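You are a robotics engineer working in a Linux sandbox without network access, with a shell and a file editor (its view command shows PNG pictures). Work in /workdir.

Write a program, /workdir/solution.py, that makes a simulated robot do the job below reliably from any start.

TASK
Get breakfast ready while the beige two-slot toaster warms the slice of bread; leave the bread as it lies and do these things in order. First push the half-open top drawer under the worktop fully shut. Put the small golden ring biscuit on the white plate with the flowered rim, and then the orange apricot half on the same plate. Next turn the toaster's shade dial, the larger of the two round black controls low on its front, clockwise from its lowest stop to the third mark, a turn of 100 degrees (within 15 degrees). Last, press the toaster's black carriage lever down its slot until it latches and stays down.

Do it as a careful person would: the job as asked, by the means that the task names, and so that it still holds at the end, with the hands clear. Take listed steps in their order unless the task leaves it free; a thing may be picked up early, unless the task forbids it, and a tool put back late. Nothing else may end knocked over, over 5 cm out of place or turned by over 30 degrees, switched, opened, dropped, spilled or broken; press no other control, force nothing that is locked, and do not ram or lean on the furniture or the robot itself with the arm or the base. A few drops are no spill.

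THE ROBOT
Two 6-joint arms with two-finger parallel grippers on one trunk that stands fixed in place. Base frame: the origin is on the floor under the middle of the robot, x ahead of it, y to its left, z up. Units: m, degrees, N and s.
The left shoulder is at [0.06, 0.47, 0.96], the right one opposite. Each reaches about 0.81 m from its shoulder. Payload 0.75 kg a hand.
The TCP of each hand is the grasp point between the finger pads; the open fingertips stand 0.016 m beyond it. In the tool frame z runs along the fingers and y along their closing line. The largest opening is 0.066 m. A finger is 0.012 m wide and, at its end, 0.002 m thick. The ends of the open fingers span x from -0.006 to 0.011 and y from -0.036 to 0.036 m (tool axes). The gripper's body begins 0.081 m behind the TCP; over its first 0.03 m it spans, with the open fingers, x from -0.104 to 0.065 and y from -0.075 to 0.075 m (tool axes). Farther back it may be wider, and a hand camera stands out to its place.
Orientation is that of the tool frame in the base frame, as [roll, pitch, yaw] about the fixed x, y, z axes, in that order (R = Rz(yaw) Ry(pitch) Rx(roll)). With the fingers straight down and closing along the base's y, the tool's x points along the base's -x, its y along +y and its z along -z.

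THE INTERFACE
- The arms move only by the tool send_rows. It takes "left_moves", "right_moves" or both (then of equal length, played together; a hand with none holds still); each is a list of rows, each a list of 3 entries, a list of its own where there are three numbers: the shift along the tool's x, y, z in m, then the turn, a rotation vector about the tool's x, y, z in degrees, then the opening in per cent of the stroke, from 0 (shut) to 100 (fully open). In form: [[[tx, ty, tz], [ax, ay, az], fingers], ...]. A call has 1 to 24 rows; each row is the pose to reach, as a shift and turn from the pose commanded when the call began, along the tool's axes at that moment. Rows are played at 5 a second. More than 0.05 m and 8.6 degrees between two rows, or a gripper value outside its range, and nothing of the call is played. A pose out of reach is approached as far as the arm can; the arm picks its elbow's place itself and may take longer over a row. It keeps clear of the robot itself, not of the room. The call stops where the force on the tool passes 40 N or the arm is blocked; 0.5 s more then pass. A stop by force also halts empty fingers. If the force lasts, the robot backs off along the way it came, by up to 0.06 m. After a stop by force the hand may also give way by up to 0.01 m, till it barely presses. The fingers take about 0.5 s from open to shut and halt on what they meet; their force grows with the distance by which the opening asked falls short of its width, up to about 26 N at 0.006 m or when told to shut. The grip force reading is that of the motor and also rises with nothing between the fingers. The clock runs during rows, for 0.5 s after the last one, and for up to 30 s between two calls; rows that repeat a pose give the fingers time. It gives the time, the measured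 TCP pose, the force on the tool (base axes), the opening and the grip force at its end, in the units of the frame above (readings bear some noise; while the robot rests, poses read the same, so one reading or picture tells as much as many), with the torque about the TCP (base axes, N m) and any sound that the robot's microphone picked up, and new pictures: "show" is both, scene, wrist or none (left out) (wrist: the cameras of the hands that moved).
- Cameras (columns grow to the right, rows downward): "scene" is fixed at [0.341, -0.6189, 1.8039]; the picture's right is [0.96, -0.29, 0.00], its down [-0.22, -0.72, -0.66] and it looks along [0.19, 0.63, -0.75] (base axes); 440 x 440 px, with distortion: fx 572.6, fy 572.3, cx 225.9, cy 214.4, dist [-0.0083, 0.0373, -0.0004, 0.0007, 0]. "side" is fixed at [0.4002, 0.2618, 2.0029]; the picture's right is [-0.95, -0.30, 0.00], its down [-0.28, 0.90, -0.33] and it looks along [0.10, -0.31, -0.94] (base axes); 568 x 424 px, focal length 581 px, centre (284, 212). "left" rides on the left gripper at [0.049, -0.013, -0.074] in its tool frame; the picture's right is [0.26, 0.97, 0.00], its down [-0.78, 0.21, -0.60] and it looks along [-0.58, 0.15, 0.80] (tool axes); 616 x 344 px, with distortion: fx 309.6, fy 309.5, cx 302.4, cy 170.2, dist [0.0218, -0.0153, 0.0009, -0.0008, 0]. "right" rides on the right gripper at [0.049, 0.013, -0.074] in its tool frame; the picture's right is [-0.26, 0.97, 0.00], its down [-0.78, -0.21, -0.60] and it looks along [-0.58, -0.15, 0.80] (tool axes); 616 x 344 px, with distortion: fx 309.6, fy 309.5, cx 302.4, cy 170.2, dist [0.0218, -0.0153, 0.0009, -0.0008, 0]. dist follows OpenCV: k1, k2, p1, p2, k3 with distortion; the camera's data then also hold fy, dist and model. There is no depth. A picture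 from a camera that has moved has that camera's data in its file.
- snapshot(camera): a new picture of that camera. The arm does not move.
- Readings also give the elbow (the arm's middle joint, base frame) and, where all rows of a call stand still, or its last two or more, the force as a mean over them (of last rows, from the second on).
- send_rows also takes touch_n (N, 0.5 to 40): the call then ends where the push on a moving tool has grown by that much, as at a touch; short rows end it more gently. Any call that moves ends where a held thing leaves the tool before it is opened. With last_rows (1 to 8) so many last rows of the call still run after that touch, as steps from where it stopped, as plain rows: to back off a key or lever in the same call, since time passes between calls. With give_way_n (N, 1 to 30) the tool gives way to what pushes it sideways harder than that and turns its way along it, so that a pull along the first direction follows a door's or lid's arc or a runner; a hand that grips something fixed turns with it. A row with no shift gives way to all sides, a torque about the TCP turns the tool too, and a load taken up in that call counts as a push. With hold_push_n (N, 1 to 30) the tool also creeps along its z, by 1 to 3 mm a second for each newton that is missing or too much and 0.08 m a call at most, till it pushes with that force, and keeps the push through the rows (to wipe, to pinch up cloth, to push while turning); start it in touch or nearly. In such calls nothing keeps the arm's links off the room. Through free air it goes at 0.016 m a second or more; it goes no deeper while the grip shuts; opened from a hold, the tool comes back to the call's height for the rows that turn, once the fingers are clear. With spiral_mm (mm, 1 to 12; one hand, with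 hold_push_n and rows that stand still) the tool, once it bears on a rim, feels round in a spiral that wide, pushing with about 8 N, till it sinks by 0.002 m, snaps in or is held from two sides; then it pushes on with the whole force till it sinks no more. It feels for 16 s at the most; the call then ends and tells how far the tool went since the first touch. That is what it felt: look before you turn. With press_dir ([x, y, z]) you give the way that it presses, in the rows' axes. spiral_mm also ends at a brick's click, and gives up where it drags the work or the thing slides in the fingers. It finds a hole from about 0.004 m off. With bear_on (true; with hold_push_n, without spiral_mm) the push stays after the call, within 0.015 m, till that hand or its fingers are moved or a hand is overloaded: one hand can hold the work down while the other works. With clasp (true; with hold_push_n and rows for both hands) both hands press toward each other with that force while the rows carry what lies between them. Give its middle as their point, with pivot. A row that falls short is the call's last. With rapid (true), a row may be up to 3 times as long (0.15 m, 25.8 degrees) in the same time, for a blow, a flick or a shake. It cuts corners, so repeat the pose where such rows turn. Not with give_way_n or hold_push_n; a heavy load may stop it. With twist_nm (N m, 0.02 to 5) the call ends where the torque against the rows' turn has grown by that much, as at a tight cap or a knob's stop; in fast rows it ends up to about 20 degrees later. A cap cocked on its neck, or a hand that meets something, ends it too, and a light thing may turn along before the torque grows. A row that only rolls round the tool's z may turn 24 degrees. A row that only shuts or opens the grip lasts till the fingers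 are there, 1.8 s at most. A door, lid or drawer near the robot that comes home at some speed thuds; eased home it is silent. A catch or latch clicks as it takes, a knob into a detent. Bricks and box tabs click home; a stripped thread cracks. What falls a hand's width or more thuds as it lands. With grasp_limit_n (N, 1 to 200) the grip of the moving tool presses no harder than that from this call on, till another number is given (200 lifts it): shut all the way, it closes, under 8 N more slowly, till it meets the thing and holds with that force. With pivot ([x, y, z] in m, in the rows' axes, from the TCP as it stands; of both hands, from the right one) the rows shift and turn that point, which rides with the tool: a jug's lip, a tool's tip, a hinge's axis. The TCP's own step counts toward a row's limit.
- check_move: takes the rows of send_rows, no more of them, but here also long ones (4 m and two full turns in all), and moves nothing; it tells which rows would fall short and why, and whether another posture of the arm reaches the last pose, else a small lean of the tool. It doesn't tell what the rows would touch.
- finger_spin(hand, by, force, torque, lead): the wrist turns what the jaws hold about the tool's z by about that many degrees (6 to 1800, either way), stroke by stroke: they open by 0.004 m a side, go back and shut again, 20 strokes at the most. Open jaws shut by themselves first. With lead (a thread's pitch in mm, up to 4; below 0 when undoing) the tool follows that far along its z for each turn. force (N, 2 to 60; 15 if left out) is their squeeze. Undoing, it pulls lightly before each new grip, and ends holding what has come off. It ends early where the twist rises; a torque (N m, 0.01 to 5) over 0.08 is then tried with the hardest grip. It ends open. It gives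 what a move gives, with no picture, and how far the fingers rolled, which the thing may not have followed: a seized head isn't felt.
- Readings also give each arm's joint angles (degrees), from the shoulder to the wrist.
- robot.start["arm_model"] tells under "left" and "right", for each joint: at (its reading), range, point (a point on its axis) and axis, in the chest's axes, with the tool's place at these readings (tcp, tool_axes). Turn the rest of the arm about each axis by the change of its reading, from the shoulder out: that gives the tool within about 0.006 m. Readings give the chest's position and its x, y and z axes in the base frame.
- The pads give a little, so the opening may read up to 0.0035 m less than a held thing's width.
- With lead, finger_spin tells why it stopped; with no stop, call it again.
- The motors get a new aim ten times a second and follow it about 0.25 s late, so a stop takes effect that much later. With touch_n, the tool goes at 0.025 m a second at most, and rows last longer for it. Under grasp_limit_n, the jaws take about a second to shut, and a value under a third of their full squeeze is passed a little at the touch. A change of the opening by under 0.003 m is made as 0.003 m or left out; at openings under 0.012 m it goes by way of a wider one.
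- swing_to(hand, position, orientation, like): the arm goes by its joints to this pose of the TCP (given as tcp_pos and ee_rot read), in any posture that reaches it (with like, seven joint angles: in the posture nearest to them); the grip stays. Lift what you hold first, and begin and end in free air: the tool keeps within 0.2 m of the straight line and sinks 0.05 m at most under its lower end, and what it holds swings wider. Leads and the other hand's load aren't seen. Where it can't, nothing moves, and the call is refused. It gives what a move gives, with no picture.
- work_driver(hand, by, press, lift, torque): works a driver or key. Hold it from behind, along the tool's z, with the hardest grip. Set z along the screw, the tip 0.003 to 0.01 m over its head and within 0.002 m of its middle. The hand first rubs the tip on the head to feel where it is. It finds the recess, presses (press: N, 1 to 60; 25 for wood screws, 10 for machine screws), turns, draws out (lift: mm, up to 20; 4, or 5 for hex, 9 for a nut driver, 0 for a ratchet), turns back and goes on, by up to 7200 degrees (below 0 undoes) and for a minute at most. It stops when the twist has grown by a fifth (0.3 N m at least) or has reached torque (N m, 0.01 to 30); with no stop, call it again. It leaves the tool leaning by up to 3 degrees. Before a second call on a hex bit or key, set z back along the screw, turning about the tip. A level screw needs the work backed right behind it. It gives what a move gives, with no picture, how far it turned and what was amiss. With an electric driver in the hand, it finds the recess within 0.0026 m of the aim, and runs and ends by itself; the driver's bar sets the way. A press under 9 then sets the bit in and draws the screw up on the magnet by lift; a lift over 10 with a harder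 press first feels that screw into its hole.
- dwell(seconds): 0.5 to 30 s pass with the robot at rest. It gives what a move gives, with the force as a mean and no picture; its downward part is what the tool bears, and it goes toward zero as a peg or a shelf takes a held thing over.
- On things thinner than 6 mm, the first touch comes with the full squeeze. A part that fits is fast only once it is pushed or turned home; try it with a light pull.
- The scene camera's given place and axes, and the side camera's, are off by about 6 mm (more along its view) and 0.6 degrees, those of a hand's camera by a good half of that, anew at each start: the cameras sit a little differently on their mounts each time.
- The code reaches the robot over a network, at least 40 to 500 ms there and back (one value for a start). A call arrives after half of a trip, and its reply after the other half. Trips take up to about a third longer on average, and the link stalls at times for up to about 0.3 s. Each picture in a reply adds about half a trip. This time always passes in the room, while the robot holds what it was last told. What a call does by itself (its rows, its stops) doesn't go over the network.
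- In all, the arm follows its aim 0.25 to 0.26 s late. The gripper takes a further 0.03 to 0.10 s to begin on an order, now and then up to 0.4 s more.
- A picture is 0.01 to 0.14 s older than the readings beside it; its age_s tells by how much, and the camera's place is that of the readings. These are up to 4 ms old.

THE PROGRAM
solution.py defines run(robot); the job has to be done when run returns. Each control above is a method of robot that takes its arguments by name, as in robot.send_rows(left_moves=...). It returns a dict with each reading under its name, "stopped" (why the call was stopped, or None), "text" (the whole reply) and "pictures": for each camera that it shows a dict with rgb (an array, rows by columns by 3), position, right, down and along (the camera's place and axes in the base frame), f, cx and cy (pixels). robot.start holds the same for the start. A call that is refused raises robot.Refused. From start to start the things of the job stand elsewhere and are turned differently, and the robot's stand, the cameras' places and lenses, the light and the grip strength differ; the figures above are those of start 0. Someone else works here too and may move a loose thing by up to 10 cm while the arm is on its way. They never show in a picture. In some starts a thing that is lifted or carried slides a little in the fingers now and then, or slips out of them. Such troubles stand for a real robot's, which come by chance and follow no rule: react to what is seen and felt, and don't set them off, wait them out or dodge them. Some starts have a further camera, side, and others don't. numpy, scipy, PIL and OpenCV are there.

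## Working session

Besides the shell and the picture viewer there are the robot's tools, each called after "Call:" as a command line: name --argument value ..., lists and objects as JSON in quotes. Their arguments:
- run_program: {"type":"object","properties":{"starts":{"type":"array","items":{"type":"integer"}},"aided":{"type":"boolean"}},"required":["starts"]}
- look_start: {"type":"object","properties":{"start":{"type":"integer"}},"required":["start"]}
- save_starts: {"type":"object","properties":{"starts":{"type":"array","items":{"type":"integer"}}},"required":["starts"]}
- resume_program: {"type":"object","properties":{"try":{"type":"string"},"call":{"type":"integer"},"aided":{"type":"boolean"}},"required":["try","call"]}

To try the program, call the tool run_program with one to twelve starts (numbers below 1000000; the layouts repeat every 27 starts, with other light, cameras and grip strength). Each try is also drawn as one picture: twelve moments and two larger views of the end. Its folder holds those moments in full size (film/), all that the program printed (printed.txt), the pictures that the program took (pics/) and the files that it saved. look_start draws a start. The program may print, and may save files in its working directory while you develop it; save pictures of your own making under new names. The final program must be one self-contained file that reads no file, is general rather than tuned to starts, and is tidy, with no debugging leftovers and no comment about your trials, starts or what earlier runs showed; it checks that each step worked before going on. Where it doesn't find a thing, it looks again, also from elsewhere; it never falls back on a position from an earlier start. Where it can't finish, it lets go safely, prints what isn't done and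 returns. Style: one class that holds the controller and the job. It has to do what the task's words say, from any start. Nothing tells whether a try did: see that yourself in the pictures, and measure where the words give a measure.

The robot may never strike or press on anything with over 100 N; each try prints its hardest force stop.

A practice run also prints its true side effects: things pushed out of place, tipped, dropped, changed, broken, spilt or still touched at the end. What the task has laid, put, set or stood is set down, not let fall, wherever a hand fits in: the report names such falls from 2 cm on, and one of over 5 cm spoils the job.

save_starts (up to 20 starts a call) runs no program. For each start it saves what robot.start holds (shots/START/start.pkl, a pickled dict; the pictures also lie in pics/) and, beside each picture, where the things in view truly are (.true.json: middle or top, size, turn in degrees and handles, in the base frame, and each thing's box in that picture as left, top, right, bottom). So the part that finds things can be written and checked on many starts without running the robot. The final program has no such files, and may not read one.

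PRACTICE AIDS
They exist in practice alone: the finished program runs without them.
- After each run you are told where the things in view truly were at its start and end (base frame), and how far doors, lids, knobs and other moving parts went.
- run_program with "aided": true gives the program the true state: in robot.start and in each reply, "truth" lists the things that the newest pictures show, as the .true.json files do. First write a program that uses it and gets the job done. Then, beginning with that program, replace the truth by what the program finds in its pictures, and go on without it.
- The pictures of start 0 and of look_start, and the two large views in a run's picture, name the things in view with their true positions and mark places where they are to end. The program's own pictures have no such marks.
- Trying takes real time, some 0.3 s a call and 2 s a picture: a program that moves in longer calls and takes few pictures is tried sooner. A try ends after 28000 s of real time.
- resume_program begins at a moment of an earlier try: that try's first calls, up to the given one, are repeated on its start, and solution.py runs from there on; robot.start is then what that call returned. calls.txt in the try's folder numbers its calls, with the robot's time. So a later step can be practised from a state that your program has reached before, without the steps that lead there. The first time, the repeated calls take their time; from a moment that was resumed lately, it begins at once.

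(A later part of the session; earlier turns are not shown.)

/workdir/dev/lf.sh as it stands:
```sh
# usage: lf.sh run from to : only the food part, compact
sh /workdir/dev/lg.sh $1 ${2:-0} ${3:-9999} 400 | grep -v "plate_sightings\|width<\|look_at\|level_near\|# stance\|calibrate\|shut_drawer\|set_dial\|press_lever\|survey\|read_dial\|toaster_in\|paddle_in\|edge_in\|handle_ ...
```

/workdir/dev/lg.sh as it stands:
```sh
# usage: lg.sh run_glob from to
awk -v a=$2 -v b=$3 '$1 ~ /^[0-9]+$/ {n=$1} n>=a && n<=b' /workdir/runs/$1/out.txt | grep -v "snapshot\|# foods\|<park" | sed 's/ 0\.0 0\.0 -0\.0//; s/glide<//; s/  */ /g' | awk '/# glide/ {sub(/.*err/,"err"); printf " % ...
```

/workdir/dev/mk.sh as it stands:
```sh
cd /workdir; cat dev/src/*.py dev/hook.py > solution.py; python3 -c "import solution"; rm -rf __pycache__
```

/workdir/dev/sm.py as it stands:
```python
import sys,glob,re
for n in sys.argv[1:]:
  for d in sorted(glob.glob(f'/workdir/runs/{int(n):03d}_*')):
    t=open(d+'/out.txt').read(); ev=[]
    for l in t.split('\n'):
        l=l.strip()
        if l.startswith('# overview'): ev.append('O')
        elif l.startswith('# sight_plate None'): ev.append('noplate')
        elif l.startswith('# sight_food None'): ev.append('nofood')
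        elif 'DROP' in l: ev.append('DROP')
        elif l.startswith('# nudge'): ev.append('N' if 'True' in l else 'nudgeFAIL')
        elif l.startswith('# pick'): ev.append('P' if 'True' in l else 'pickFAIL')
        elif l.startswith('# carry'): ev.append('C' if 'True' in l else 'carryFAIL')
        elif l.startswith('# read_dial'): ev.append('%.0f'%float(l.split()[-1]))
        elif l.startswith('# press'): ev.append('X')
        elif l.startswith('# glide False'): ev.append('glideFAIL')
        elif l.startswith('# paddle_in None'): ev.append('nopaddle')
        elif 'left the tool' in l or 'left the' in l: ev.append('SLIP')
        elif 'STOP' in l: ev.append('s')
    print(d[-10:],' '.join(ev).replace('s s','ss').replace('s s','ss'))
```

View /workdir/dev/v4211.png

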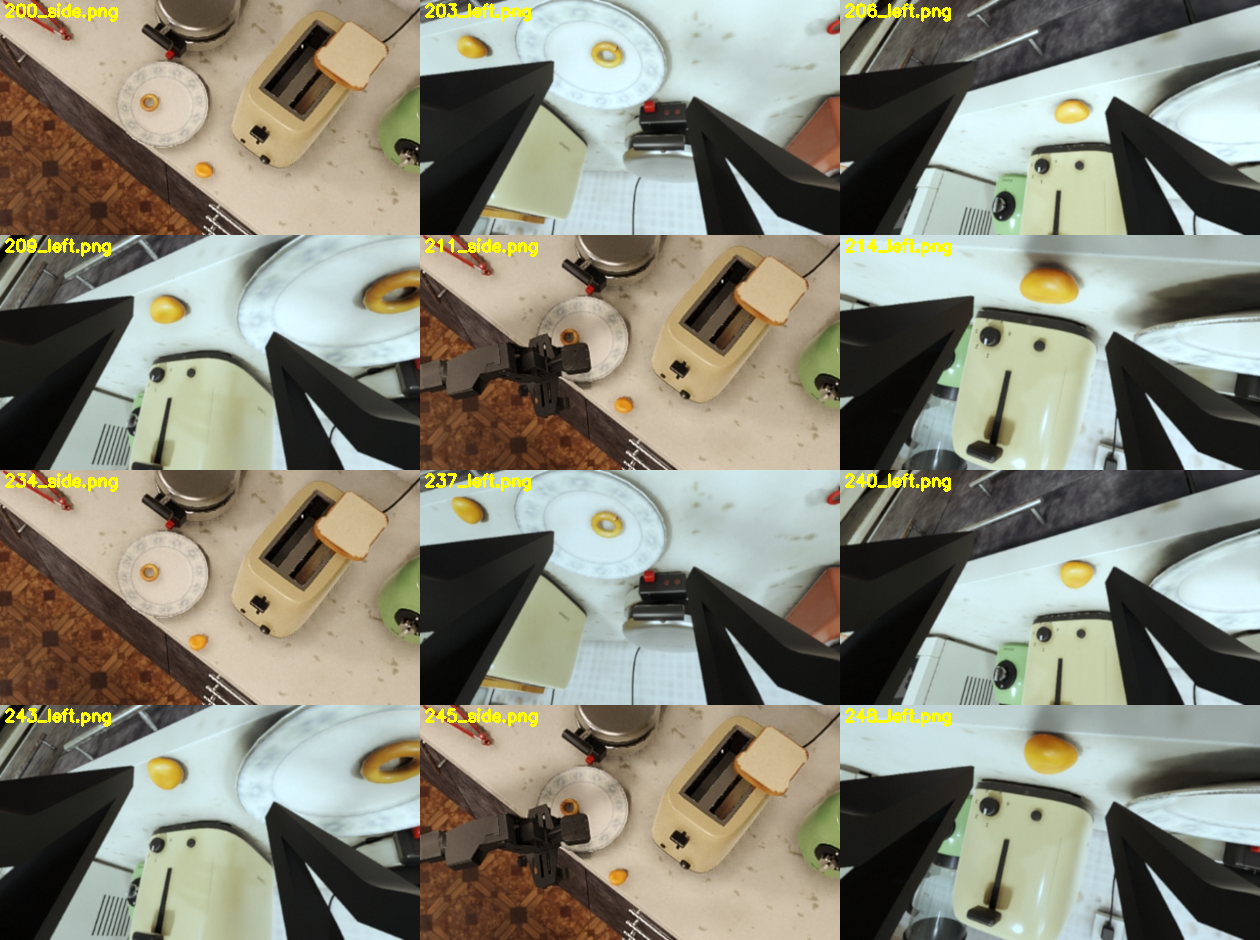

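Call:
run_program --starts '[50021,61133,72245,83357,94469,105581,216693,327705,438817,549929,651031,762143]'

```text
start 50021: the program ran to its end; ended at 352 s after 328 calls; force stops 1, the hardest at 40 N; side effects: none; picture: runs/037_start50021/film.png
truly, at the start (base frame, m): top right sink run drawer middle [0.732, -0.206, 0.778], slid to 0.09 (shut 0.0, open 0.475); ring biscuit middle [0.716, 0.329, 0.915], turned 45.0 degrees; floral plate middle [0.66, 0.1, 0.92], turned 90.0 degrees; apricot half middle [0.637, -0.138, 0.918], turned 17.0 degrees; toaster browning dial middle [0.692, -0.15, 0.948], turned to 0.0 degrees (shut 0.0, open 250.0); toaster lever middle [0.801, -0.12, 1.036], slid to -0.0 (shut 0.0, open 0.076); tongs middle [0.635, 0.506, 0.925], turned 90.0 degrees
truly, at the end (base frame, m): top right sink run drawer middle [0.822, -0.206, 0.778], slid to 0.0001 (shut 0.0, open 0.475); ring biscuit middle [0.641, 0.127, 0.92], turned 23.0 degrees; floral plate middle [0.66, 0.1, 0.92], turned 90.0 degrees; apricot half middle [0.645, 0.073, 0.923], turned 29.0 degrees; toaster browning dial middle [0.692, -0.15, 0.948], turned to 99.8 degrees (shut 0.0, open 250.0); toaster lever middle [0.801, -0.12, 0.961], slid to 0.0754 (shut 0.0, open 0.076); tongs middle [0.635, 0.506, 0.925], turned 90.0 degrees
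truly, parts that move: top right sink run drawer slides from 0 (shut) to 475 (open) mm: 90 at the start, 0.1 to 90 on the way, 0.1 at the end; toaster browning dial turns from 0 (shut) to 250 (open) degrees: 0 at the start, 0 to 99.8 on the way, 99.8 at the end; toaster lever slides from 0 (shut) to 76 (open) mm: -0 at the start, -0 to 76 on the way, 75.4 at the end; right hot plate heat dial turns from 210 (shut) to 0 (open) degrees: 210 at the start, 210 to 210 on the way, 210 at the end; waffle iron switch slides from 0 (shut) to 14 (open) mm: -0 at the start, -0 to -0 on the way, -0 at the end; waffle iron lid turns from 0 (shut) to 102 (open) degrees: -0 at the start, -0 to -0 on the way, -0 at the end; toaster cancel button slides from 0 (shut) to 2 (open) mm: -0 at the start, -0 to -0 on the way, -0 at the end; blender speed dial turns from 0 (shut) to 120 (open) degrees: 0 at the start, 0 to 0 on the way, 0 at the end
Breakfast is ready.

start 61133: the program ran to its end; ended at 444 s after 341 calls; force stops 0; side effects: none; picture: runs/037_start61133/film.png
truly, at the start (base frame, m): top right sink run drawer middle [0.732, -0.206, 0.778], slid to 0.09 (shut 0.0, open 0.475); ring biscuit middle [0.73, 0.248, 0.915], turned -174.0 degrees; floral plate middle [0.66, 0.1, 0.92], turned 90.0 degrees; apricot half middle [0.636, -0.072, 0.918], turned -55.0 degrees; toaster browning dial middle [0.692, -0.15, 0.948], turned to 0.0 degrees (shut 0.0, open 250.0); toaster lever middle [0.801, -0.12, 1.036], slid to -0.0 (shut 0.0, open 0.076); tongs middle [0.635, 0.506, 0.925], turned 90.0 degrees
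truly, at the end (base frame, m): top right sink run drawer middle [0.822, -0.206, 0.778], slid to 0.0001 (shut 0.0, open 0.475); ring biscuit middle [0.66, 0.13, 0.92], turned -179.0 degrees; floral plate middle [0.66, 0.1, 0.92], turned 90.0 degrees; apricot half middle [0.677, 0.068, 0.923], turned -53.0 degrees; toaster browning dial middle [0.692, -0.151, 0.948], turned to 100.1 degrees (shut 0.0, open 250.0); toaster lever middle [0.801, -0.12, 0.961], slid to 0.0754 (shut 0.0, open 0.076); tongs middle [0.635, 0.506, 0.925], turned 90.0 degrees
truly, parts that move: top right sink run drawer slides from 0 (shut) to 475 (open) mm: 90 at the start, 0.1 to 90 on the way, 0.1 at the end; toaster browning dial turns from 0 (shut) to 250 (open) degrees: 0 at the start, 0 to 100.6 on the way, 100.1 at the end; toaster lever slides from 0 (shut) to 76 (open) mm: -0 at the start, -0 to 76 on the way, 75.4 at the end; right hot plate heat dial turns from 210 (shut) to 0 (open) degrees: 210 at the start, 210 to 210 on the way, 210 at the end; waffle iron switch slides from 0 (shut) to 14 (open) mm: -0 at the start, -0 to -0 on the way, -0 at the end; toaster cancel button slides from 0 (shut) to 2 (open) mm: -0 at the start, -0 to -0 on the way, -0 at the end; waffle iron lid turns from 0 (shut) to 102 (open) degrees: -0 at the start, -0 to -0 on the way, -0 at the end; blender speed dial turns from 0 (shut) to 120 (open) degrees: 0 at the start, 0 to 0 on the way, 0 at the end
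Breakfast is ready.

start 72245: the program ran to its end; ended at 456 s after 346 calls; force stops 1, the hardest at 40 N; side effects: none; picture: runs/037_start72245/film.png
truly, at the start (base frame, m): top right sink run drawer middle [0.732, -0.206, 0.778], slid to 0.09 (shut 0.0, open 0.475); ring biscuit middle [0.684, 0.327, 0.915], turned -80.0 degrees; floral plate middle [0.655, 0.118, 0.92], turned 0.0 degrees; apricot half middle [0.596, -0.088, 0.918], turned 48.0 degrees; toaster browning dial middle [0.692, -0.15, 0.948], turned to 0.0 degrees (shut 0.0, open 250.0); toaster lever middle [0.801, -0.12, 1.036], slid to -0.0 (shut 0.0, open 0.076); tongs middle [0.635, 0.506, 0.925], turned 90.0 degrees
truly, at the end (base frame, m): top right sink run drawer middle [0.822, -0.206, 0.778], slid to 0.0 (shut 0.0, open 0.475); ring biscuit middle [0.64, 0.145, 0.92], turned -96.0 degrees; floral plate middle [0.655, 0.118, 0.92], turned 0.0 degrees; apricot half middle [0.636, 0.096, 0.923], turned 72.0 degrees; toaster browning dial middle [0.692, -0.15, 0.948], turned to 100.0 degrees (shut 0.0, open 250.0); toaster lever middle [0.801, -0.12, 0.961], slid to 0.0754 (shut 0.0, open 0.076); tongs middle [0.635, 0.506, 0.925], turned 90.0 degrees
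truly, parts that move: top right sink run drawer slides from 0 (shut) to 475 (open) mm: 90 at the start, 0 to 90 on the way, 0 at the end; toaster browning dial turns from 0 (shut) to 250 (open) degrees: 0 at the start, 0 to 100 on the way, 100 at the end; toaster lever slides from 0 (shut) to 76 (open) mm: -0 at the start, -0 to 76 on the way, 75.4 at the end; right hot plate heat dial turns from 210 (shut) to 0 (open) degrees: 210 at the start, 210 to 210 on the way, 210 at the end; waffle iron switch slides from 0 (shut) to 14 (open) mm: -0 at the start, -0 to -0 on the way, -0 at the end; toaster cancel button slides from 0 (shut) to 2 (open) mm: -0 at the start, -0 to -0 on the way, -0 at the end; waffle iron lid turns from 0 (shut) to 102 (open) degrees: -0 at the start, -0 to -0 on the way, -0 at the end; blender speed dial turns from 0 (shut) to 120 (open) degrees: 0 at the start, 0 to 0 on the way, 0 at the end
Breakfast is ready.

start 83357: the program ran to its end; ended at 375 s after 293 calls; force stops 3, the hardest at 40 N; side effects: none; picture: runs/037_start83357/film.png
truly, at the start (base frame, m): top right sink run drawer middle [0.732, -0.256, 0.778], slid to 0.09 (shut 0.0, open 0.475); ring biscuit middle [0.671, 0.229, 0.915], turned 20.0 degrees; floral plate middle [0.66, 0.05, 0.92], turned 90.0 degrees; apricot half middle [0.612, -0.096, 0.918], turned -159.0 degrees; toaster browning dial middle [0.692, -0.2, 0.948], turned to 0.0 degrees (shut 0.0, open 250.0); toaster lever middle [0.801, -0.17, 1.036], slid to -0.0 (shut 0.0, open 0.076); tongs middle [0.635, 0.456, 0.925], turned 90.0 degrees
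truly, at the end (base frame, m): top right sink run drawer middle [0.822, -0.256, 0.778], slid to 0.0 (shut 0.0, open 0.475); ring biscuit middle [0.647, 0.078, 0.92], turned 8.0 degrees; floral plate middle [0.66, 0.05, 0.92], turned 90.0 degrees; apricot half middle [0.641, 0.026, 0.923], turned -159.0 degrees; toaster browning dial middle [0.692, -0.2, 0.948], turned to 100.0 degrees (shut 0.0, open 250.0); toaster lever middle [0.801, -0.17, 0.961], slid to 0.0754 (shut 0.0, open 0.076); tongs middle [0.635, 0.456, 0.925], turned 90.0 degrees
truly, parts that move: top right sink run drawer slides from 0 (shut) to 475 (open) mm: 90 at the start, 0 to 90 on the way, 0 at the end; toaster browning dial turns from 0 (shut) to 250 (open) degrees: 0 at the start, 0 to 100 on the way, 100 at the end; toaster lever slides from 0 (shut) to 76 (open) mm: -0 at the start, -0 to 76 on the way, 75.4 at the end; right hot plate heat dial turns from 210 (shut) to 0 (open) degrees: 210 at the start, 210 to 210 on the way, 210 at the end; waffle iron switch slides from 0 (shut) to 14 (open) mm: -0 at the start, -0 to -0 on the way, -0 at the end; toaster cancel button slides from 0 (shut) to 2 (open) mm: -0 at the start, -0 to -0 on the way, -0 at the end; waffle iron lid turns from 0 (shut) to 102 (open) degrees: -0 at the start, -0 to -0 on the way, -0 at the end; blender speed dial turns from 0 (shut) to 120 (open) degrees: 0 at the start, 0 to 0 on the way, 0 at the end
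Breakfast is ready.

start 94469: the program ran to its end; ended at 421 s after 329 calls; force stops 2, the hardest at 40 N; side effects: none; picture: runs/037_start94469/film.png
truly, at the start (base frame, m): top right sink run drawer middle [0.732, -0.206, 0.778], slid to 0.09 (shut 0.0, open 0.475); ring biscuit middle [0.678, 0.256, 0.915], turned 127.0 degrees; floral plate middle [0.66, 0.1, 0.92], turned 90.0 degrees; apricot half middle [0.648, -0.103, 0.918], turned -73.0 degrees; toaster browning dial middle [0.692, -0.15, 0.948], turned to 0.0 degrees (shut 0.0, open 250.0); toaster lever middle [0.801, -0.12, 1.036], slid to -0.0 (shut 0.0, open 0.076); tongs middle [0.635, 0.506, 0.925], turned 90.0 degrees
truly, at the end (base frame, m): top right sink run drawer middle [0.822, -0.206, 0.778], slid to 0.0 (shut 0.0, open 0.475); ring biscuit middle [0.645, 0.126, 0.92], turned 121.0 degrees; floral plate middle [0.66, 0.1, 0.92], turned 90.0 degrees; apricot half middle [0.697, 0.072, 0.923], turned -84.0 degrees; toaster browning dial middle [0.692, -0.15, 0.948], turned to 100.0 degrees (shut 0.0, open 250.0); toaster lever middle [0.801, -0.12, 0.961], slid to 0.0754 (shut 0.0, open 0.076); tongs middle [0.635, 0.506, 0.925], turned 90.0 degrees
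truly, parts that move: top right sink run drawer slides from 0 (shut) to 475 (open) mm: 90 at the start, 0 to 90 on the way, 0 at the end; toaster browning dial turns from 0 (shut) to 250 (open) degrees: 0 at the start, 0 to 100.2 on the way, 100 at the end; toaster lever slides from 0 (shut) to 76 (open) mm: -0 at the start, -0 to 75.4 on the way, 75.4 at the end; right hot plate heat dial turns from 210 (shut) to 0 (open) degrees: 210 at the start, 210 to 210 on the way, 210 at the end; waffle iron switch slides from 0 (shut) to 14 (open) mm: -0 at the start, -0 to -0 on the way, -0 at the end; waffle iron lid turns from 0 (shut) to 102 (open) degrees: -0 at the start, -0 to -0 on the way, -0 at the end; toaster cancel button slides from 0 (shut) to 2 (open) mm: -0 at the start, -0 to -0 on the way, -0 at the end; blender speed dial turns from 0 (shut) to 120 (open) degrees: 0 at the start, 0 to 0 on the way, 0 at the end
Breakfast is ready.

start 105581: the program ran to its end; ended at 406 s after 346 calls; force stops 2, the hardest at 40 N; side effects: none; picture: runs/037_start105581/film.png
truly, at the start (base frame, m): top right sink run drawer middle [0.732, -0.206, 0.778], slid to 0.09 (shut 0.0, open 0.475); ring biscuit middle [0.723, 0.308, 0.915], turned 15.0 degrees; floral plate middle [0.66, 0.1, 0.92], turned 90.0 degrees; apricot half middle [0.622, -0.087, 0.918], turned -62.0 degrees; toaster browning dial middle [0.692, -0.15, 0.948], turned to 0.0 degrees (shut 0.0, open 250.0); toaster lever middle [0.801, -0.12, 1.036], slid to -0.0 (shut 0.0, open 0.076); tongs middle [0.635, 0.506, 0.925], turned 90.0 degrees
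truly, at the end (base frame, m): top right sink run drawer middle [0.822, -0.206, 0.778], slid to 0.0 (shut 0.0, open 0.475); ring biscuit middle [0.644, 0.127, 0.92], turned 0.0 degrees; floral plate middle [0.66, 0.1, 0.92], turned 90.0 degrees; apricot half middle [0.651, 0.073, 0.923], turned -65.0 degrees; toaster browning dial middle [0.692, -0.15, 0.948], turned to 99.9 degrees (shut 0.0, open 250.0); toaster lever middle [0.801, -0.12, 0.961], slid to 0.0754 (shut 0.0, open 0.076); tongs middle [0.635, 0.506, 0.925], turned 90.0 degrees
truly, parts that move: top right sink run drawer slides from 0 (shut) to 475 (open) mm: 90 at the start, 0 to 90 on the way, 0 at the end; toaster browning dial turns from 0 (shut) to 250 (open) degrees: 0 at the start, 0 to 99.9 on the way, 99.9 at the end; toaster lever slides from 0 (shut) to 76 (open) mm: -0 at the start, -0 to 76 on the way, 75.4 at the end; right hot plate heat dial turns from 210 (shut) to 0 (open) degrees: 210 at the start, 210 to 210 on the way, 210 at the end; waffle iron switch slides from 0 (shut) to 14 (open) mm: -0 at the start, -0 to -0 on the way, -0 at the end; waffle iron lid turns from 0 (shut) to 102 (open) degrees: -0 at the start, -0 to -0 on the way, -0 at the end; toaster cancel button slides from 0 (shut) to 2 (open) mm: -0 at the start, -0 to -0 on the way, -0 at the end; blender speed dial turns from 0 (shut) to 120 (open) degrees: 0 at the start, 0 to 0 on the way, 0 at the end
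Breakfast is ready.

start 216693: the program ran to its end; ended at 297 s after 284 calls; force stops 0; side effects: none; picture: runs/037_start216693/film.png
truly, at the start (base frame, m): top right sink run drawer middle [0.732, -0.206, 0.778], slid to 0.09 (shut 0.0, open 0.475); ring biscuit middle [0.676, 0.284, 0.915], turned -128.0 degrees; floral plate middle [0.66, 0.1, 0.92], turned 90.0 degrees; apricot half middle [0.612, -0.088, 0.918], turned -147.0 degrees; toaster browning dial middle [0.692, -0.15, 0.948], turned to 0.0 degrees (shut 0.0, open 250.0); toaster lever middle [0.801, -0.12, 1.036], slid to -0.0 (shut 0.0, open 0.076); tongs middle [0.635, 0.506, 0.925], turned 90.0 degrees
truly, at the end (base frame, m): top right sink run drawer middle [0.822, -0.206, 0.778], slid to 0.0 (shut 0.0, open 0.475); ring biscuit middle [0.643, 0.127, 0.92], turned -141.0 degrees; floral plate middle [0.66, 0.1, 0.92], turned 90.0 degrees; apricot half middle [0.674, 0.068, 0.923], turned -149.0 degrees; toaster browning dial middle [0.692, -0.151, 0.948], turned to 99.8 degrees (shut 0.0, open 250.0); toaster lever middle [0.801, -0.12, 0.961], slid to 0.0754 (shut 0.0, open 0.076); tongs middle [0.635, 0.506, 0.925], turned 90.0 degrees
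truly, parts that move: top right sink run drawer slides from 0 (shut) to 475 (open) mm: 90 at the start, 0 to 90 on the way, 0 at the end; toaster browning dial turns from 0 (shut) to 250 (open) degrees: 0 at the start, 0 to 99.8 on the way, 99.8 at the end; toaster lever slides from 0 (shut) to 76 (open) mm: -0 at the start, -0 to 75.9 on the way, 75.4 at the end; right hot plate heat dial turns from 210 (shut) to 0 (open) degrees: 210 at the start, 210 to 210 on the way, 210 at the end; waffle iron switch slides from 0 (shut) to 14 (open) mm: -0 at the start, -0 to -0 on the way, -0 at the end; waffle iron lid turns from 0 (shut) to 102 (open) degrees: -0 at the start, -0 to -0 on the way, -0 at the end; toaster cancel button slides from 0 (shut) to 2 (open) mm: -0 at the start, -0 to -0 on the way, -0 at the end; blender speed dial turns from 0 (shut) to 120 (open) degrees: 0 at the start, 0 to 0 on the way, 0 at the end
Breakfast is ready.

start 327705: the program ran to its end; ended at 452 s after 330 calls; force stops 0; side effects: none; picture: runs/037_start327705/film.png
truly, at the start (base frame, m): top right sink run drawer middle [0.732, -0.206, 0.778], slid to 0.09 (shut 0.0, open 0.475); ring biscuit middle [0.688, 0.323, 0.915], turned 119.0 degrees; floral plate middle [0.66, 0.1, 0.92], turned 90.0 degrees; apricot half middle [0.651, -0.134, 0.918], turned 144.0 degrees; toaster browning dial middle [0.692, -0.15, 0.948], turned to 0.0 degrees (shut 0.0, open 250.0); toaster lever middle [0.801, -0.12, 1.036], slid to -0.0 (shut 0.0, open 0.076); tongs middle [0.635, 0.506, 0.925], turned 90.0 degrees
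truly, at the end (base frame, m): top right sink run drawer middle [0.822, -0.206, 0.778], slid to 0.0001 (shut 0.0, open 0.475); ring biscuit middle [0.643, 0.128, 0.92], turned 101.0 degrees; floral plate middle [0.66, 0.1, 0.92], turned 90.0 degrees; apricot half middle [0.649, 0.075, 0.923], turned 155.0 degrees; toaster browning dial middle [0.692, -0.15, 0.948], turned to 99.9 degrees (shut 0.0, open 250.0); toaster lever middle [0.801, -0.12, 0.961], slid to 0.0754 (shut 0.0, open 0.076); tongs middle [0.635, 0.506, 0.925], turned 90.0 degrees
truly, parts that move: top right sink run drawer slides from 0 (shut) to 475 (open) mm: 90 at the start, 0.1 to 90 on the way, 0.1 at the end; toaster browning dial turns from 0 (shut) to 250 (open) degrees: 0 at the start, 0 to 99.9 on the way, 99.9 at the end; toaster lever slides from 0 (shut) to 76 (open) mm: -0 at the start, -0 to 76 on the way, 75.4 at the end; right hot plate heat dial turns from 210 (shut) to 0 (open) degrees: 210 at the start, 210 to 210 on the way, 210 at the end; waffle iron switch slides from 0 (shut) to 14 (open) mm: -0 at the start, -0 to -0 on the way, -0 at the end; toaster cancel button slides from 0 (shut) to 2 (open) mm: -0 at the start, -0 to -0 on the way, -0 at the end; waffle iron lid turns from 0 (shut) to 102 (open) degrees: -0 at the start, -0 to -0 on the way, -0 at the end; blender speed dial turns from 0 (shut) to 120 (open) degrees: 0 at the start, 0 to 0 on the way, 0 at the end
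Breakfast is ready.

start 438817: the program ran to its end; ended at 400 s after 323 calls; force stops 0; side effects: none; picture: runs/037_start438817/film.png
truly, at the start (base frame, m): top right sink run drawer middle [0.732, -0.206, 0.778], slid to 0.09 (shut 0.0, open 0.475); ring biscuit middle [0.724, 0.292, 0.915], turned 80.0 degrees; floral plate middle [0.66, 0.1, 0.92], turned 90.0 degrees; apricot half middle [0.656, -0.108, 0.918], turned 137.0 degrees; toaster browning dial middle [0.692, -0.15, 0.948], turned to 0.0 degrees (shut 0.0, open 250.0); toaster lever middle [0.801, -0.12, 1.036], slid to -0.0 (shut 0.0, open 0.076); tongs middle [0.635, 0.506, 0.925], turned 90.0 degrees
truly, at the end (base frame, m): top right sink run drawer middle [0.822, -0.206, 0.778], slid to 0.0 (shut 0.0, open 0.475); ring biscuit middle [0.654, 0.13, 0.92], turned 60.0 degrees; floral plate middle [0.66, 0.1, 0.92], turned 90.0 degrees; apricot half middle [0.645, 0.072, 0.923], turned 156.0 degrees; toaster browning dial middle [0.692, -0.15, 0.948], turned to 99.9 degrees (shut 0.0, open 250.0); toaster lever middle [0.801, -0.12, 0.961], slid to 0.0754 (shut 0.0, open 0.076); tongs middle [0.635, 0.506, 0.925], turned 90.0 degrees
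truly, parts that move: top right sink run drawer slides from 0 (shut) to 475 (open) mm: 90 at the start, 0 to 90 on the way, 0 at the end; toaster browning dial turns from 0 (shut) to 250 (open) degrees: 0 at the start, 0 to 99.9 on the way, 99.9 at the end; toaster lever slides from 0 (shut) to 76 (open) mm: -0 at the start, -0 to 76 on the way, 75.4 at the end; right hot plate heat dial turns from 210 (shut) to 0 (open) degrees: 210 at the start, 210 to 210 on the way, 210 at the end; waffle iron switch slides from 0 (shut) to 14 (open) mm: -0 at the start, -0 to -0 on the way, -0 at the end; toaster cancel button slides from 0 (shut) to 2 (open) mm: -0 at the start, -0 to -0 on the way, -0 at the end; waffle iron lid turns from 0 (shut) to 102 (open) degrees: -0 at the start, -0 to -0 on the way, -0 at the end; blender speed dial turns from 0 (shut) to 120 (open) degrees: 0 at the start, 0 to 0 on the way, 0 at the end
Breakfast is ready.

start 549929: the program ran to its end; ended at 379 s after 285 calls; force stops 1, the hardest at 40 N; side effects: none; picture: runs/037_start549929/film.png
truly, at the start (base frame, m): top right sink run drawer middle [0.732, -0.206, 0.778], slid to 0.09 (shut 0.0, open 0.475); ring biscuit middle [0.684, 0.327, 0.915], turned -80.0 degrees; floral plate middle [0.655, 0.118, 0.92], turned 0.0 degrees; apricot half middle [0.596, -0.088, 0.918], turned 48.0 degrees; toaster browning dial middle [0.692, -0.15, 0.948], turned to 0.0 degrees (shut 0.0, open 250.0); toaster lever middle [0.801, -0.12, 1.036], slid to -0.0 (shut 0.0, open 0.076); tongs middle [0.635, 0.506, 0.925], turned 90.0 degrees
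truly, at the end (base frame, m): top right sink run drawer middle [0.822, -0.206, 0.778], slid to 0.0001 (shut 0.0, open 0.475); ring biscuit middle [0.64, 0.144, 0.92], turned -100.0 degrees; floral plate middle [0.655, 0.118, 0.92], turned 1.0 degrees; apricot half middle [0.674, 0.085, 0.923], turned 68.0 degrees; toaster browning dial middle [0.692, -0.15, 0.948], turned to 100.0 degrees (shut 0.0, open 250.0); toaster lever middle [0.801, -0.12, 0.961], slid to 0.0754 (shut 0.0, open 0.076); tongs middle [0.635, 0.506, 0.925], turned 90.0 degrees
truly, parts that move: top right sink run drawer slides from 0 (shut) to 475 (open) mm: 90 at the start, 0 to 90 on the way, 0.1 at the end; toaster browning dial turns from 0 (shut) to 250 (open) degrees: 0 at the start, 0 to 100 on the way, 100 at the end; toaster lever slides from 0 (shut) to 76 (open) mm: -0 at the start, -0 to 75.9 on the way, 75.4 at the end; right hot plate heat dial turns from 210 (shut) to 0 (open) degrees: 210 at the start, 210 to 210 on the way, 210 at the end; waffle iron switch slides from 0 (shut) to 14 (open) mm: -0 at the start, -0 to -0 on the way, -0 at the end; waffle iron lid turns from 0 (shut) to 102 (open) degrees: -0 at the start, -0 to -0 on the way, -0 at the end; toaster cancel button slides from 0 (shut) to 2 (open) mm: -0 at the start, -0 to -0 on the way, -0 at the end; blender speed dial turns from 0 (shut) to 120 (open) degrees: 0 at the start, 0 to 0 on the way, 0 at the end
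Breakfast is ready.

start 651031: the program ran to its end; ended at 370 s after 338 calls; force stops 0; side effects: none; picture: runs/037_start651031/film.png
truly, at the start (base frame, m): top right sink run drawer middle [0.732, -0.206, 0.778], slid to 0.09 (shut 0.0, open 0.475); ring biscuit middle [0.675, 0.249, 0.915], turned 114.0 degrees; floral plate middle [0.66, 0.1, 0.92], turned 90.0 degrees; apricot half middle [0.614, -0.105, 0.918], turned -175.0 degrees; toaster browning dial middle [0.692, -0.15, 0.948], turned to 0.0 degrees (shut 0.0, open 250.0); toaster lever middle [0.801, -0.12, 1.036], slid to -0.0 (shut 0.0, open 0.076); tongs middle [0.635, 0.506, 0.925], turned 90.0 degrees
truly, at the end (base frame, m): top right sink run drawer middle [0.822, -0.206, 0.778], slid to 0.0001 (shut 0.0, open 0.475); ring biscuit middle [0.637, 0.128, 0.92], turned 104.0 degrees; floral plate middle [0.661, 0.099, 0.92], turned 90.0 degrees; apricot half middle [0.639, 0.075, 0.923], turned 175.0 degrees; toaster browning dial middle [0.692, -0.15, 0.948], turned to 100.0 degrees (shut 0.0, open 250.0); toaster lever middle [0.801, -0.12, 0.961], slid to 0.0754 (shut 0.0, open 0.076); tongs middle [0.635, 0.506, 0.925], turned 90.0 degrees
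truly, parts that move: top right sink run drawer slides from 0 (shut) to 475 (open) mm: 90 at the start, 0.1 to 90 on the way, 0.1 at the end; toaster browning dial turns from 0 (shut) to 250 (open) degrees: 0 at the start, 0 to 100 on the way, 100 at the end; toaster lever slides from 0 (shut) to 76 (open) mm: -0 at the start, -0 to 75.9 on the way, 75.4 at the end; right hot plate heat dial turns from 210 (shut) to 0 (open) degrees: 210 at the start, 210 to 210 on the way, 210 at the end; waffle iron switch slides from 0 (shut) to 14 (open) mm: -0 at the start, -0 to -0 on the way, -0 at the end; toaster cancel button slides from 0 (shut) to 2 (open) mm: -0 at the start, -0 to -0 on the way, -0 at the end; waffle iron lid turns from 0 (shut) to 102 (open) degrees: -0 at the start, -0 to -0 on the way, -0 at the end; blender speed dial turns from 0 (shut) to 120 (open) degrees: 0 at the start, 0 to 0 on the way, 0 at the end
Breakfast is ready.

start 762143: the program ran to its end; ended at 380 s after 289 calls; force stops 0; side effects: none; picture: runs/037_start762143/film.png
truly, at the start (base frame, m): top right sink run drawer middle [0.732, -0.206, 0.778], slid to 0.09 (shut 0.0, open 0.475); ring biscuit middle [0.606, 0.32, 0.915], turned 127.0 degrees; floral plate middle [0.66, 0.1, 0.92], turned 90.0 degrees; apricot half middle [0.602, -0.093, 0.918], turned 31.0 degrees; toaster browning dial middle [0.692, -0.15, 0.948], turned to 0.0 degrees (shut 0.0, open 250.0); toaster lever middle [0.801, -0.12, 1.036], slid to -0.0 (shut 0.0, open 0.076); tongs middle [0.635, 0.506, 0.925], turned 90.0 degrees
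truly, at the end (base frame, m): top right sink run drawer middle [0.822, -0.206, 0.778], slid to 0.0001 (shut 0.0, open 0.475); ring biscuit middle [0.639, 0.129, 0.92], turned 120.0 degrees; floral plate middle [0.661, 0.099, 0.92], turned 90.0 degrees; apricot half middle [0.652, 0.075, 0.923], turned 40.0 degrees; toaster browning dial middle [0.692, -0.15, 0.948], turned to 100.0 degrees (shut 0.0, open 250.0); toaster lever middle [0.801, -0.12, 0.961], slid to 0.0754 (shut 0.0, open 0.076); tongs middle [0.635, 0.506, 0.925], turned 90.0 degrees
truly, parts that move: top right sink run drawer slides from 0 (shut) to 475 (open) mm: 90 at the start, 0.1 to 90 on the way, 0.1 at the end; toaster browning dial turns from 0 (shut) to 250 (open) degrees: 0 at the start, 0 to 100.1 on the way, 100 at the end; toaster lever slides from 0 (shut) to 76 (open) mm: -0 at the start, -0 to 75.9 on the way, 75.4 at the end; right hot plate heat dial turns from 210 (shut) to 0 (open) degrees: 210 at the start, 210 to 210 on the way, 210 at the end; waffle iron switch slides from 0 (shut) to 14 (open) mm: -0 at the start, -0 to -0 on the way, -0 at the end; waffle iron lid turns from 0 (shut) to 102 (open) degrees: -0 at the start, -0 to -0 on the way, -0 at the end; toaster cancel button slides from 0 (shut) to 2 (open) mm: -0 at the start, -0 to -0 on the way, -0 at the end; blender speed dial turns from 0 (shut) to 120 (open) degrees: 0 at the start, 0 to 0 on the way, 0 at the end
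Breakfast is ready.
```

```bash
cd /workdir/runs; python3 - <<'EOF'
import os,re,glob
for d in sorted(glob.glob('037_start*')):
    names=sorted(os.listdir(d+'/pics'))
    seq=[re.sub(r'\d+_|\.png','',n) for n in names if n.endswith('.png')]
    print(d[9:].rjust(7),''.join({'left':'L','right':'R','scene':'.','side':','}.get(x,'?') for x in seq)[26:])
EOF
cd ..; cmp solution.py runs/037_start50021/solution.py && echo "final file = tested file"; grep -n -i "trial\|earlier\|debug\|start [0-9]\|open(\|truth" solution.py; ls
```

```text
 105581 ..,LLL.,L.,...,LLL.,.,RRR.,R.,..,LLL.,L.,.RRRRRRRRRRRRRRR
 216693 ..,LLL.,L.,...,LLL.,L.,.RRRRRRRRRRRRRRR
 327705 ..,LLLLL.,L.,...,RRR.,R.,..,LLL.,L.,.RRRRRRRRRRRRRRR
 438817 .,.,LLL.,L.,...,RRR.,R.,..,LLL.,L.,.RRRRRRRRRRRRRRR
  50021 ..,LLL.,L.,...,RRR.,R.,..,LLL.,L.,.RRRRRRRRRRRRRRR
 549929 ..,LLL.,L.,...,LLL.,L.,.RRRRRRRRRRRRRRR
  61133 ..,LLL.,L.,...,LLL.,.,RRR.,R.,..,LLL.,L.,.RRRRRRRRRRRRRRR
 651031 ..,LLL.,L.,...,LLL.,.,RRR.,R.,..,LLL.,L.,.RRRRRRRRRRRRRRR
  72245 ..,LLL.,L.,...,LLL.,L..,LLL.,L..,LLL.,L.,.,RRRRRRRRRRRRRRR
 762143 ..,LLL.,L.,...,LLL.,L.,.RRRRRRRRRRRRRRR
  83357 ..,LLL.,L.,...,RRR.,R.,.RRRRRRRRRRRRRRR
  94469 ..,LLL.,L.,...,RRR.,R.,..,LLL.,L.,.RRRRRRRRRRRRRRR
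final file = tested file
dev
pics
runs
shots
solution.py
start0
```

View /workdir/runs/037_start72245/film.png

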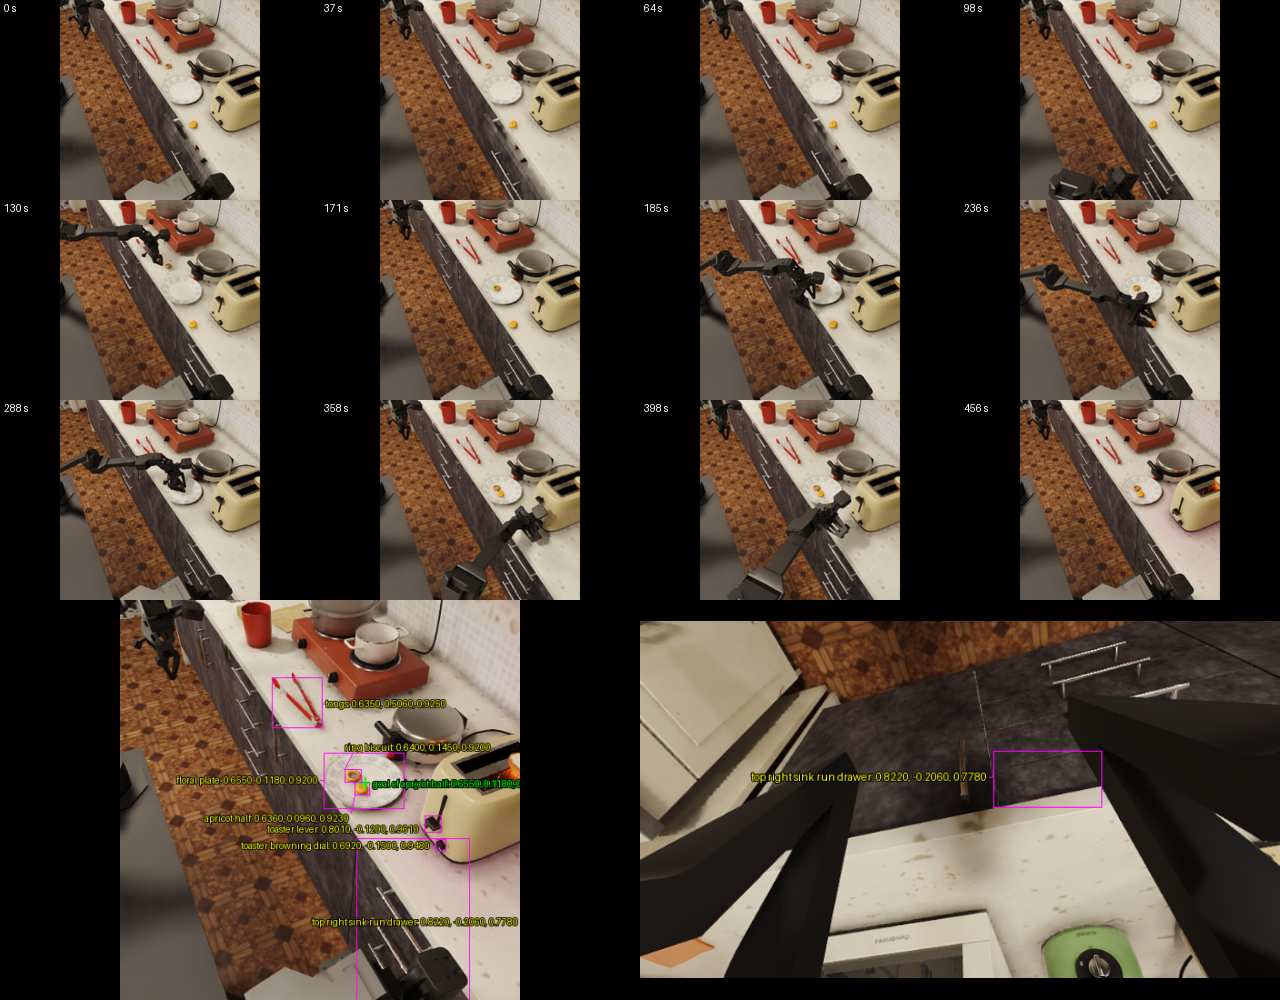

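```bash
cd /workdir/runs/037_start72245; sed -n 133,222p calls.txt | awk '{printf "%s:%s ", $1, substr($4,1,4)}'; python3 - <<'EOF'
import os,cv2,numpy as np
n=sorted(x for x in os.listdir('pics') if x.endswith('.png'))
sel=n[38:68]
L=[x for x in sel if 'left' in x]
print(L)
hover=[L[i] for i in (3,7,11)]; first=[L[i] for i in (2,6,10)]
def tile(x,w=420,h=235):
    im=cv2.resize(cv2.imread('pics/'+x),(w,h)); cv2.putText(im,x,(4,16),0,0.55,(0,255,255),2); return im
cv2.imwrite('/workdir/dev/v72245.png',np.vstack([np.hstack([tile(x) for x in r]) for r in (first,hover)]))
EOF
```

```text
133:snap 134:snap 135:snap 136:swin 137:dwel 138:snap 139:swin 140:dwel 141:snap 142:send 143:dwel 144:snap 145:snap 146:snap 147:send 148:dwel 149:snap 150:send 151:send 152:swin 153:send 154:swin 155:send 156:send 157:send 158:swin 159:send 160:send 161:swin 162:snap 163:snap 164:snap 165:swin 166:dwel 167:snap 168:swin 169:dwel 170:snap 171:send 172:dwel 173:snap 174:snap 175:snap 176:send 177:dwel 178:snap 179:send 180:send 181:swin 182:send 183:send 184:send 185:send 186:swin 187:swin 188:send 189:send 190:send 191:swin 192:send 193:swin 194:snap 195:snap 196:snap 197:swin 198:dwel 199:snap 200:swin 201:dwel 202:snap 203:send 204:dwel 205:snap 206:snap 207:snap 208:send 209:dwel 210:snap 211:send 212:send 213:swin 214:send 215:send 216:send 217:send 218:send 219:send 220:snap 221:snap 222:send ['161_left.png', '164_left.png', '168_left.png', '173_left.png', '193_left.png', '196_left.png', '199_left.png', '204_left.png', '227_left.png', '230_left.png', '233_left.png', '238_left.png']
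```

View /workdir/dev/v72245.png

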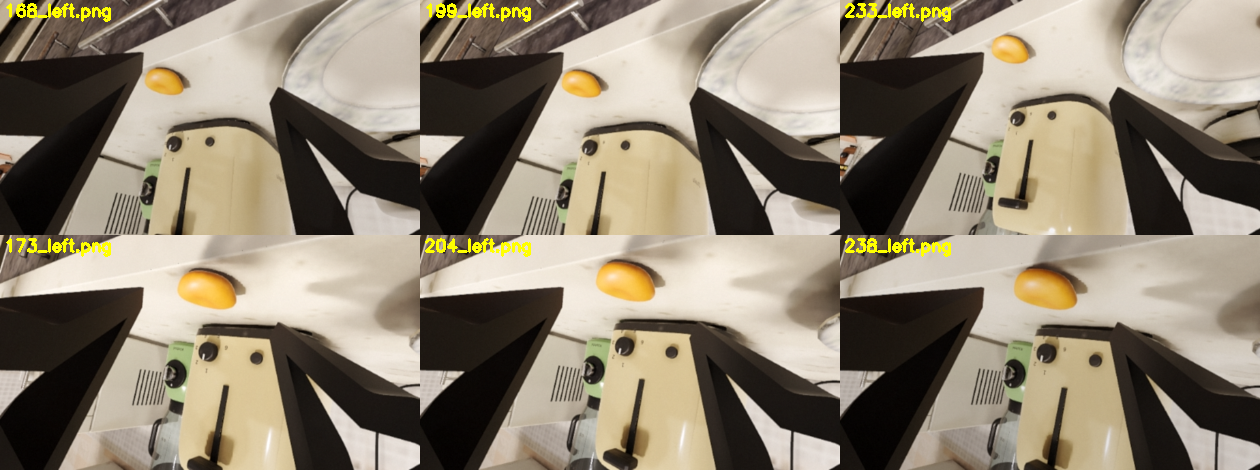

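```bash
cd /workdir; cp solution.py dev/final_36.py; sh dev/mk.sh; wc -l solution.py
```

```text
1243 solution.py
```

Call:
run_program --starts '[72245,4211]' --aided true

```text
start 72245: the program ran to its end; ended at 415 s after 312 calls; force stops 1, the hardest at 40 N; side effects: none; picture: runs/038_start72245/film.png
truly, at the start (base frame, m): top right sink run drawer middle [0.732, -0.206, 0.778], slid to 0.09 (shut 0.0, open 0.475); ring biscuit middle [0.684, 0.327, 0.915], turned -80.0 degrees; floral plate middle [0.655, 0.118, 0.92], turned 0.0 degrees; apricot half middle [0.596, -0.088, 0.918], turned 48.0 degrees; toaster browning dial middle [0.692, -0.15, 0.948], turned to 0.0 degrees (shut 0.0, open 250.0); toaster lever middle [0.801, -0.12, 1.036], slid to -0.0 (shut 0.0, open 0.076); tongs middle [0.635, 0.506, 0.925], turned 90.0 degrees
truly, at the end (base frame, m): top right sink run drawer middle [0.822, -0.206, 0.778], slid to 0.0 (shut 0.0, open 0.475); ring biscuit middle [0.637, 0.147, 0.92], turned -96.0 degrees; floral plate middle [0.655, 0.118, 0.92], turned 1.0 degrees; apricot half middle [0.643, 0.091, 0.923], turned 66.0 degrees; toaster browning dial middle [0.692, -0.15, 0.948], turned to 99.8 degrees (shut 0.0, open 250.0); toaster lever middle [0.801, -0.12, 0.961], slid to 0.0754 (shut 0.0, open 0.076); tongs middle [0.635, 0.506, 0.925], turned 90.0 degrees
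truly, parts that move: top right sink run drawer slides from 0 (shut) to 475 (open) mm: 90 at the start, 0 to 90 on the way, 0 at the end; toaster browning dial turns from 0 (shut) to 250 (open) degrees: 0 at the start, 0 to 99.8 on the way, 99.8 at the end; toaster lever slides from 0 (shut) to 76 (open) mm: -0 at the start, -0 to 76 on the way, 75.4 at the end; right hot plate heat dial turns from 210 (shut) to 0 (open) degrees: 210 at the start, 210 to 210 on the way, 210 at the end; waffle iron switch slides from 0 (shut) to 14 (open) mm: -0 at the start, -0 to -0 on the way, -0 at the end; toaster cancel button slides from 0 (shut) to 2 (open) mm: -0 at the start, -0 to -0 on the way, -0 at the end; waffle iron lid turns from 0 (shut) to 102 (open) degrees: -0 at the start, -0 to -0 on the way, -0 at the end; blender speed dial turns from 0 (shut) to 120 (open) degrees: 0 at the start, 0 to 0 on the way, 0 at the end
Breakfast is ready.

start 4211: the program ran to its end; ended at 345 s after 322 calls; force stops 0; side effects: none; picture: runs/038_start4211/film.png
truly, at the start (base frame, m): top right sink run drawer middle [0.732, -0.206, 0.778], slid to 0.09 (shut 0.0, open 0.475); ring biscuit middle [0.688, 0.286, 0.915], turned 120.0 degrees; floral plate middle [0.66, 0.1, 0.92], turned 90.0 degrees; apricot half middle [0.638, -0.149, 0.918], turned -71.0 degrees; toaster browning dial middle [0.692, -0.15, 0.948], turned to 0.0 degrees (shut 0.0, open 250.0); toaster lever middle [0.801, -0.12, 1.036], slid to -0.0 (shut 0.0, open 0.076); tongs middle [0.635, 0.506, 0.925], turned 90.0 degrees
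truly, at the end (base frame, m): top right sink run drawer middle [0.822, -0.206, 0.778], slid to 0.0 (shut 0.0, open 0.475); ring biscuit middle [0.637, 0.13, 0.92], turned 117.0 degrees; floral plate middle [0.66, 0.1, 0.92], turned 90.0 degrees; apricot half middle [0.66, 0.072, 0.923], turned -71.0 degrees; toaster browning dial middle [0.692, -0.15, 0.948], turned to 99.9 degrees (shut 0.0, open 250.0); toaster lever middle [0.801, -0.12, 0.961], slid to 0.0754 (shut 0.0, open 0.076); tongs middle [0.635, 0.506, 0.925], turned 90.0 degrees
truly, parts that move: top right sink run drawer slides from 0 (shut) to 475 (open) mm: 90 at the start, -0 to 90 on the way, 0 at the end; toaster browning dial turns from 0 (shut) to 250 (open) degrees: 0 at the start, 0 to 99.9 on the way, 99.9 at the end; toaster lever slides from 0 (shut) to 76 (open) mm: -0 at the start, -0 to 76 on the way, 75.4 at the end; right hot plate heat dial turns from 210 (shut) to 0 (open) degrees: 210 at the start, 210 to 210 on the way, 210 at the end; waffle iron switch slides from 0 (shut) to 14 (open) mm: -0 at the start, -0 to -0 on the way, -0 at the end; waffle iron lid turns from 0 (shut) to 102 (open) degrees: -0 at the start, -0 to -0 on the way, -0 at the end; toaster cancel button slides from 0 (shut) to 2 (open) mm: -0 at the start, -0 to -0 on the way, -0 at the end; blender speed dial turns from 0 (shut) to 120 (open) degrees: 0 at the start, 0 to 0 on the way, 0 at the end
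Breakfast is ready.
```

```bash
cd /workdir; cp dev/final_36.py solution.py; cd dev; python3 sm.py 38; sh lf.sh 038_start72245 130 260 190 | grep -v plate_stance | head -60
```

```text
_start4211 X O P C O O P C O P C O -1 33 65 101 X
start72245 X O P C O O SLIP pickFAIL s O P C O -2 34 67 100 X

 # overview {kind=ring biscuit place=[0.6406 0.154 0.917 ] on_rim=[0.6331 0.1415 0.931 ]}
 # overview {kind=apricot half place=[ 0.5951 -0.0859 0.917 ] on_rim=[ 0.5884 -0.0944 0.931 ]}
 # sight_plate [0.6541 0.117 0.931 ]
 # sight_food {place=[ 0.5946 -0.0907 0.9105] level=0.9105}
 # relay_stance {gap=-1}
148 l pick [563.9 -56. 958.2] t49.4 F [-2. 4. 5.] w 0.0659 0.1 err [ 0.5 2.1 -3.3]
151 l pick [593. -89.6 937.2] t61.4 F [-11. 11. 2.] w 0.0659 0.0 apri[596 -88 918]/0 err [ 0.6 -0.9 0.1]
152 l pick [592.7 -90.7 927.4] t61.8 F [ 10. -12. 9.] w 0.0657 0.0 apri[596 -88 918]/0 err [ 0.7 -1.7 6.1]
153 l steady<fingers<pick [592.6 -91. 928.8] t61.9 F [ 15. -15. 2.] w 0.0659 0.1 apri[596 -88 918]/0
154 l fingers<pick [594.7 -91.1 939.5] t63.0 F [ 14. -14. 2.] w 0.0149 0.0 apri[593 -86 918]/1 STOP in row 1 (left hand): the held thing left the tool; the commanded pose is now the measured
155 l steady<fingers<pick [594.7 -91.5 941.7] t63.2 F [-16. 15. -2.] w 0.0 0.0 apri[592 -86 918]/0
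156 l steady<fingers<pick [595.4 -92.2 952.2] t63.9 F [-2. 1. 1.] w 0.0 0.0 apri[592 -86 918]/0
157 l fingers<pick [594.9 -91.8 947.3] t63.5 F [-8. 8. -2.] w 0.0659 0.0 apri[592 -86 918]/0
 # pick False err [ 0.6 -0.7 -3.5]
 # overview {kind=apricot half place=[ 0.5913 -0.0833 0.917 ] on_rim=[ 0.5846 -0.0919 0.931 ]}
 # sight_plate [0.6541 0.117 0.931 ]
 # sight_food {place=[ 0.5887 -0.0869 0.912 ] level=0.912}
 # relay_stance {gap=-1}
176 l pick [559.1 -54.6 963. ] t49.8 F [ 4. -4. 6.] w 0.0659 0.0 err [ 1.6 -0.4 -0.2]
179 l pick [587.7 -84.8 940.7] t59.0 F [-22. 24. -0.] w 0.0659 0.0 apri[592 -86 918]/0 err [1.4 0.7 2.3]
180 l pick [586.4 -86.5 928.5] t60.0 F [ 6. -6. 9.] w 0.0659 0.1 apri[592 -86 918]/0 err [ 0. -1.2 3.9]
181 l steady<fingers<pick [586.3 -86.4 928.7] t59.9 F [ 6. -6. 0.] w 0.0659 0.1 apri[592 -86 918]/0
182 l fingers<pick [586.1 -87.1 929.8] t60.1 F [ 15. -15. 1.] w 0.0376 3.1 apri[590 -87 919]/0
 # pick True
184 l carry [587.1 -86.3 969.7] t60.7 F [-9. 10. -6.] w 0.0376 3.3 apri[591 -86 959]/1 err [1.2 1.1 7.5]
186 l carry [646.1 85.1 963.8] t37.0 F [-27. 16. -6.] w 0.0376 3.0 apri[646 88 954]/23 err [-1.1 -1.1 -1.1]
 # carry True
191 l put [645.9 86.7 934.9] t36.6 F [ 33. -20. 3.] w 0.0376 3.2 apri[646 89 926]/23 err [-1.4 0.1 -4.5]
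193 l steady<fingers<put [646. 86.6 935.7] t36.8 F [-4. 2. -4.] w 0.0376 2.9 apri[646 89 926]/22
194 l fingers<put [646.6 87.1 934.7] t36.8 F [ 25. -18. 5.] w 0.0514 0.0 apri[643 91 923]/0
195 l shift<put [640.8 89.7 975.2] t36.7 F [-0. -0. -9.] w 0.0514 0.1 apri[643 91 923]/0 err [-0.2 -0.2 -3.5] err [ 0.2 0.8 -0.8]
 # overview {kind=apricot half place=[0.6466 0.0982 0.917 ] on_rim=[0.639 0.0867 0.931 ]}
```

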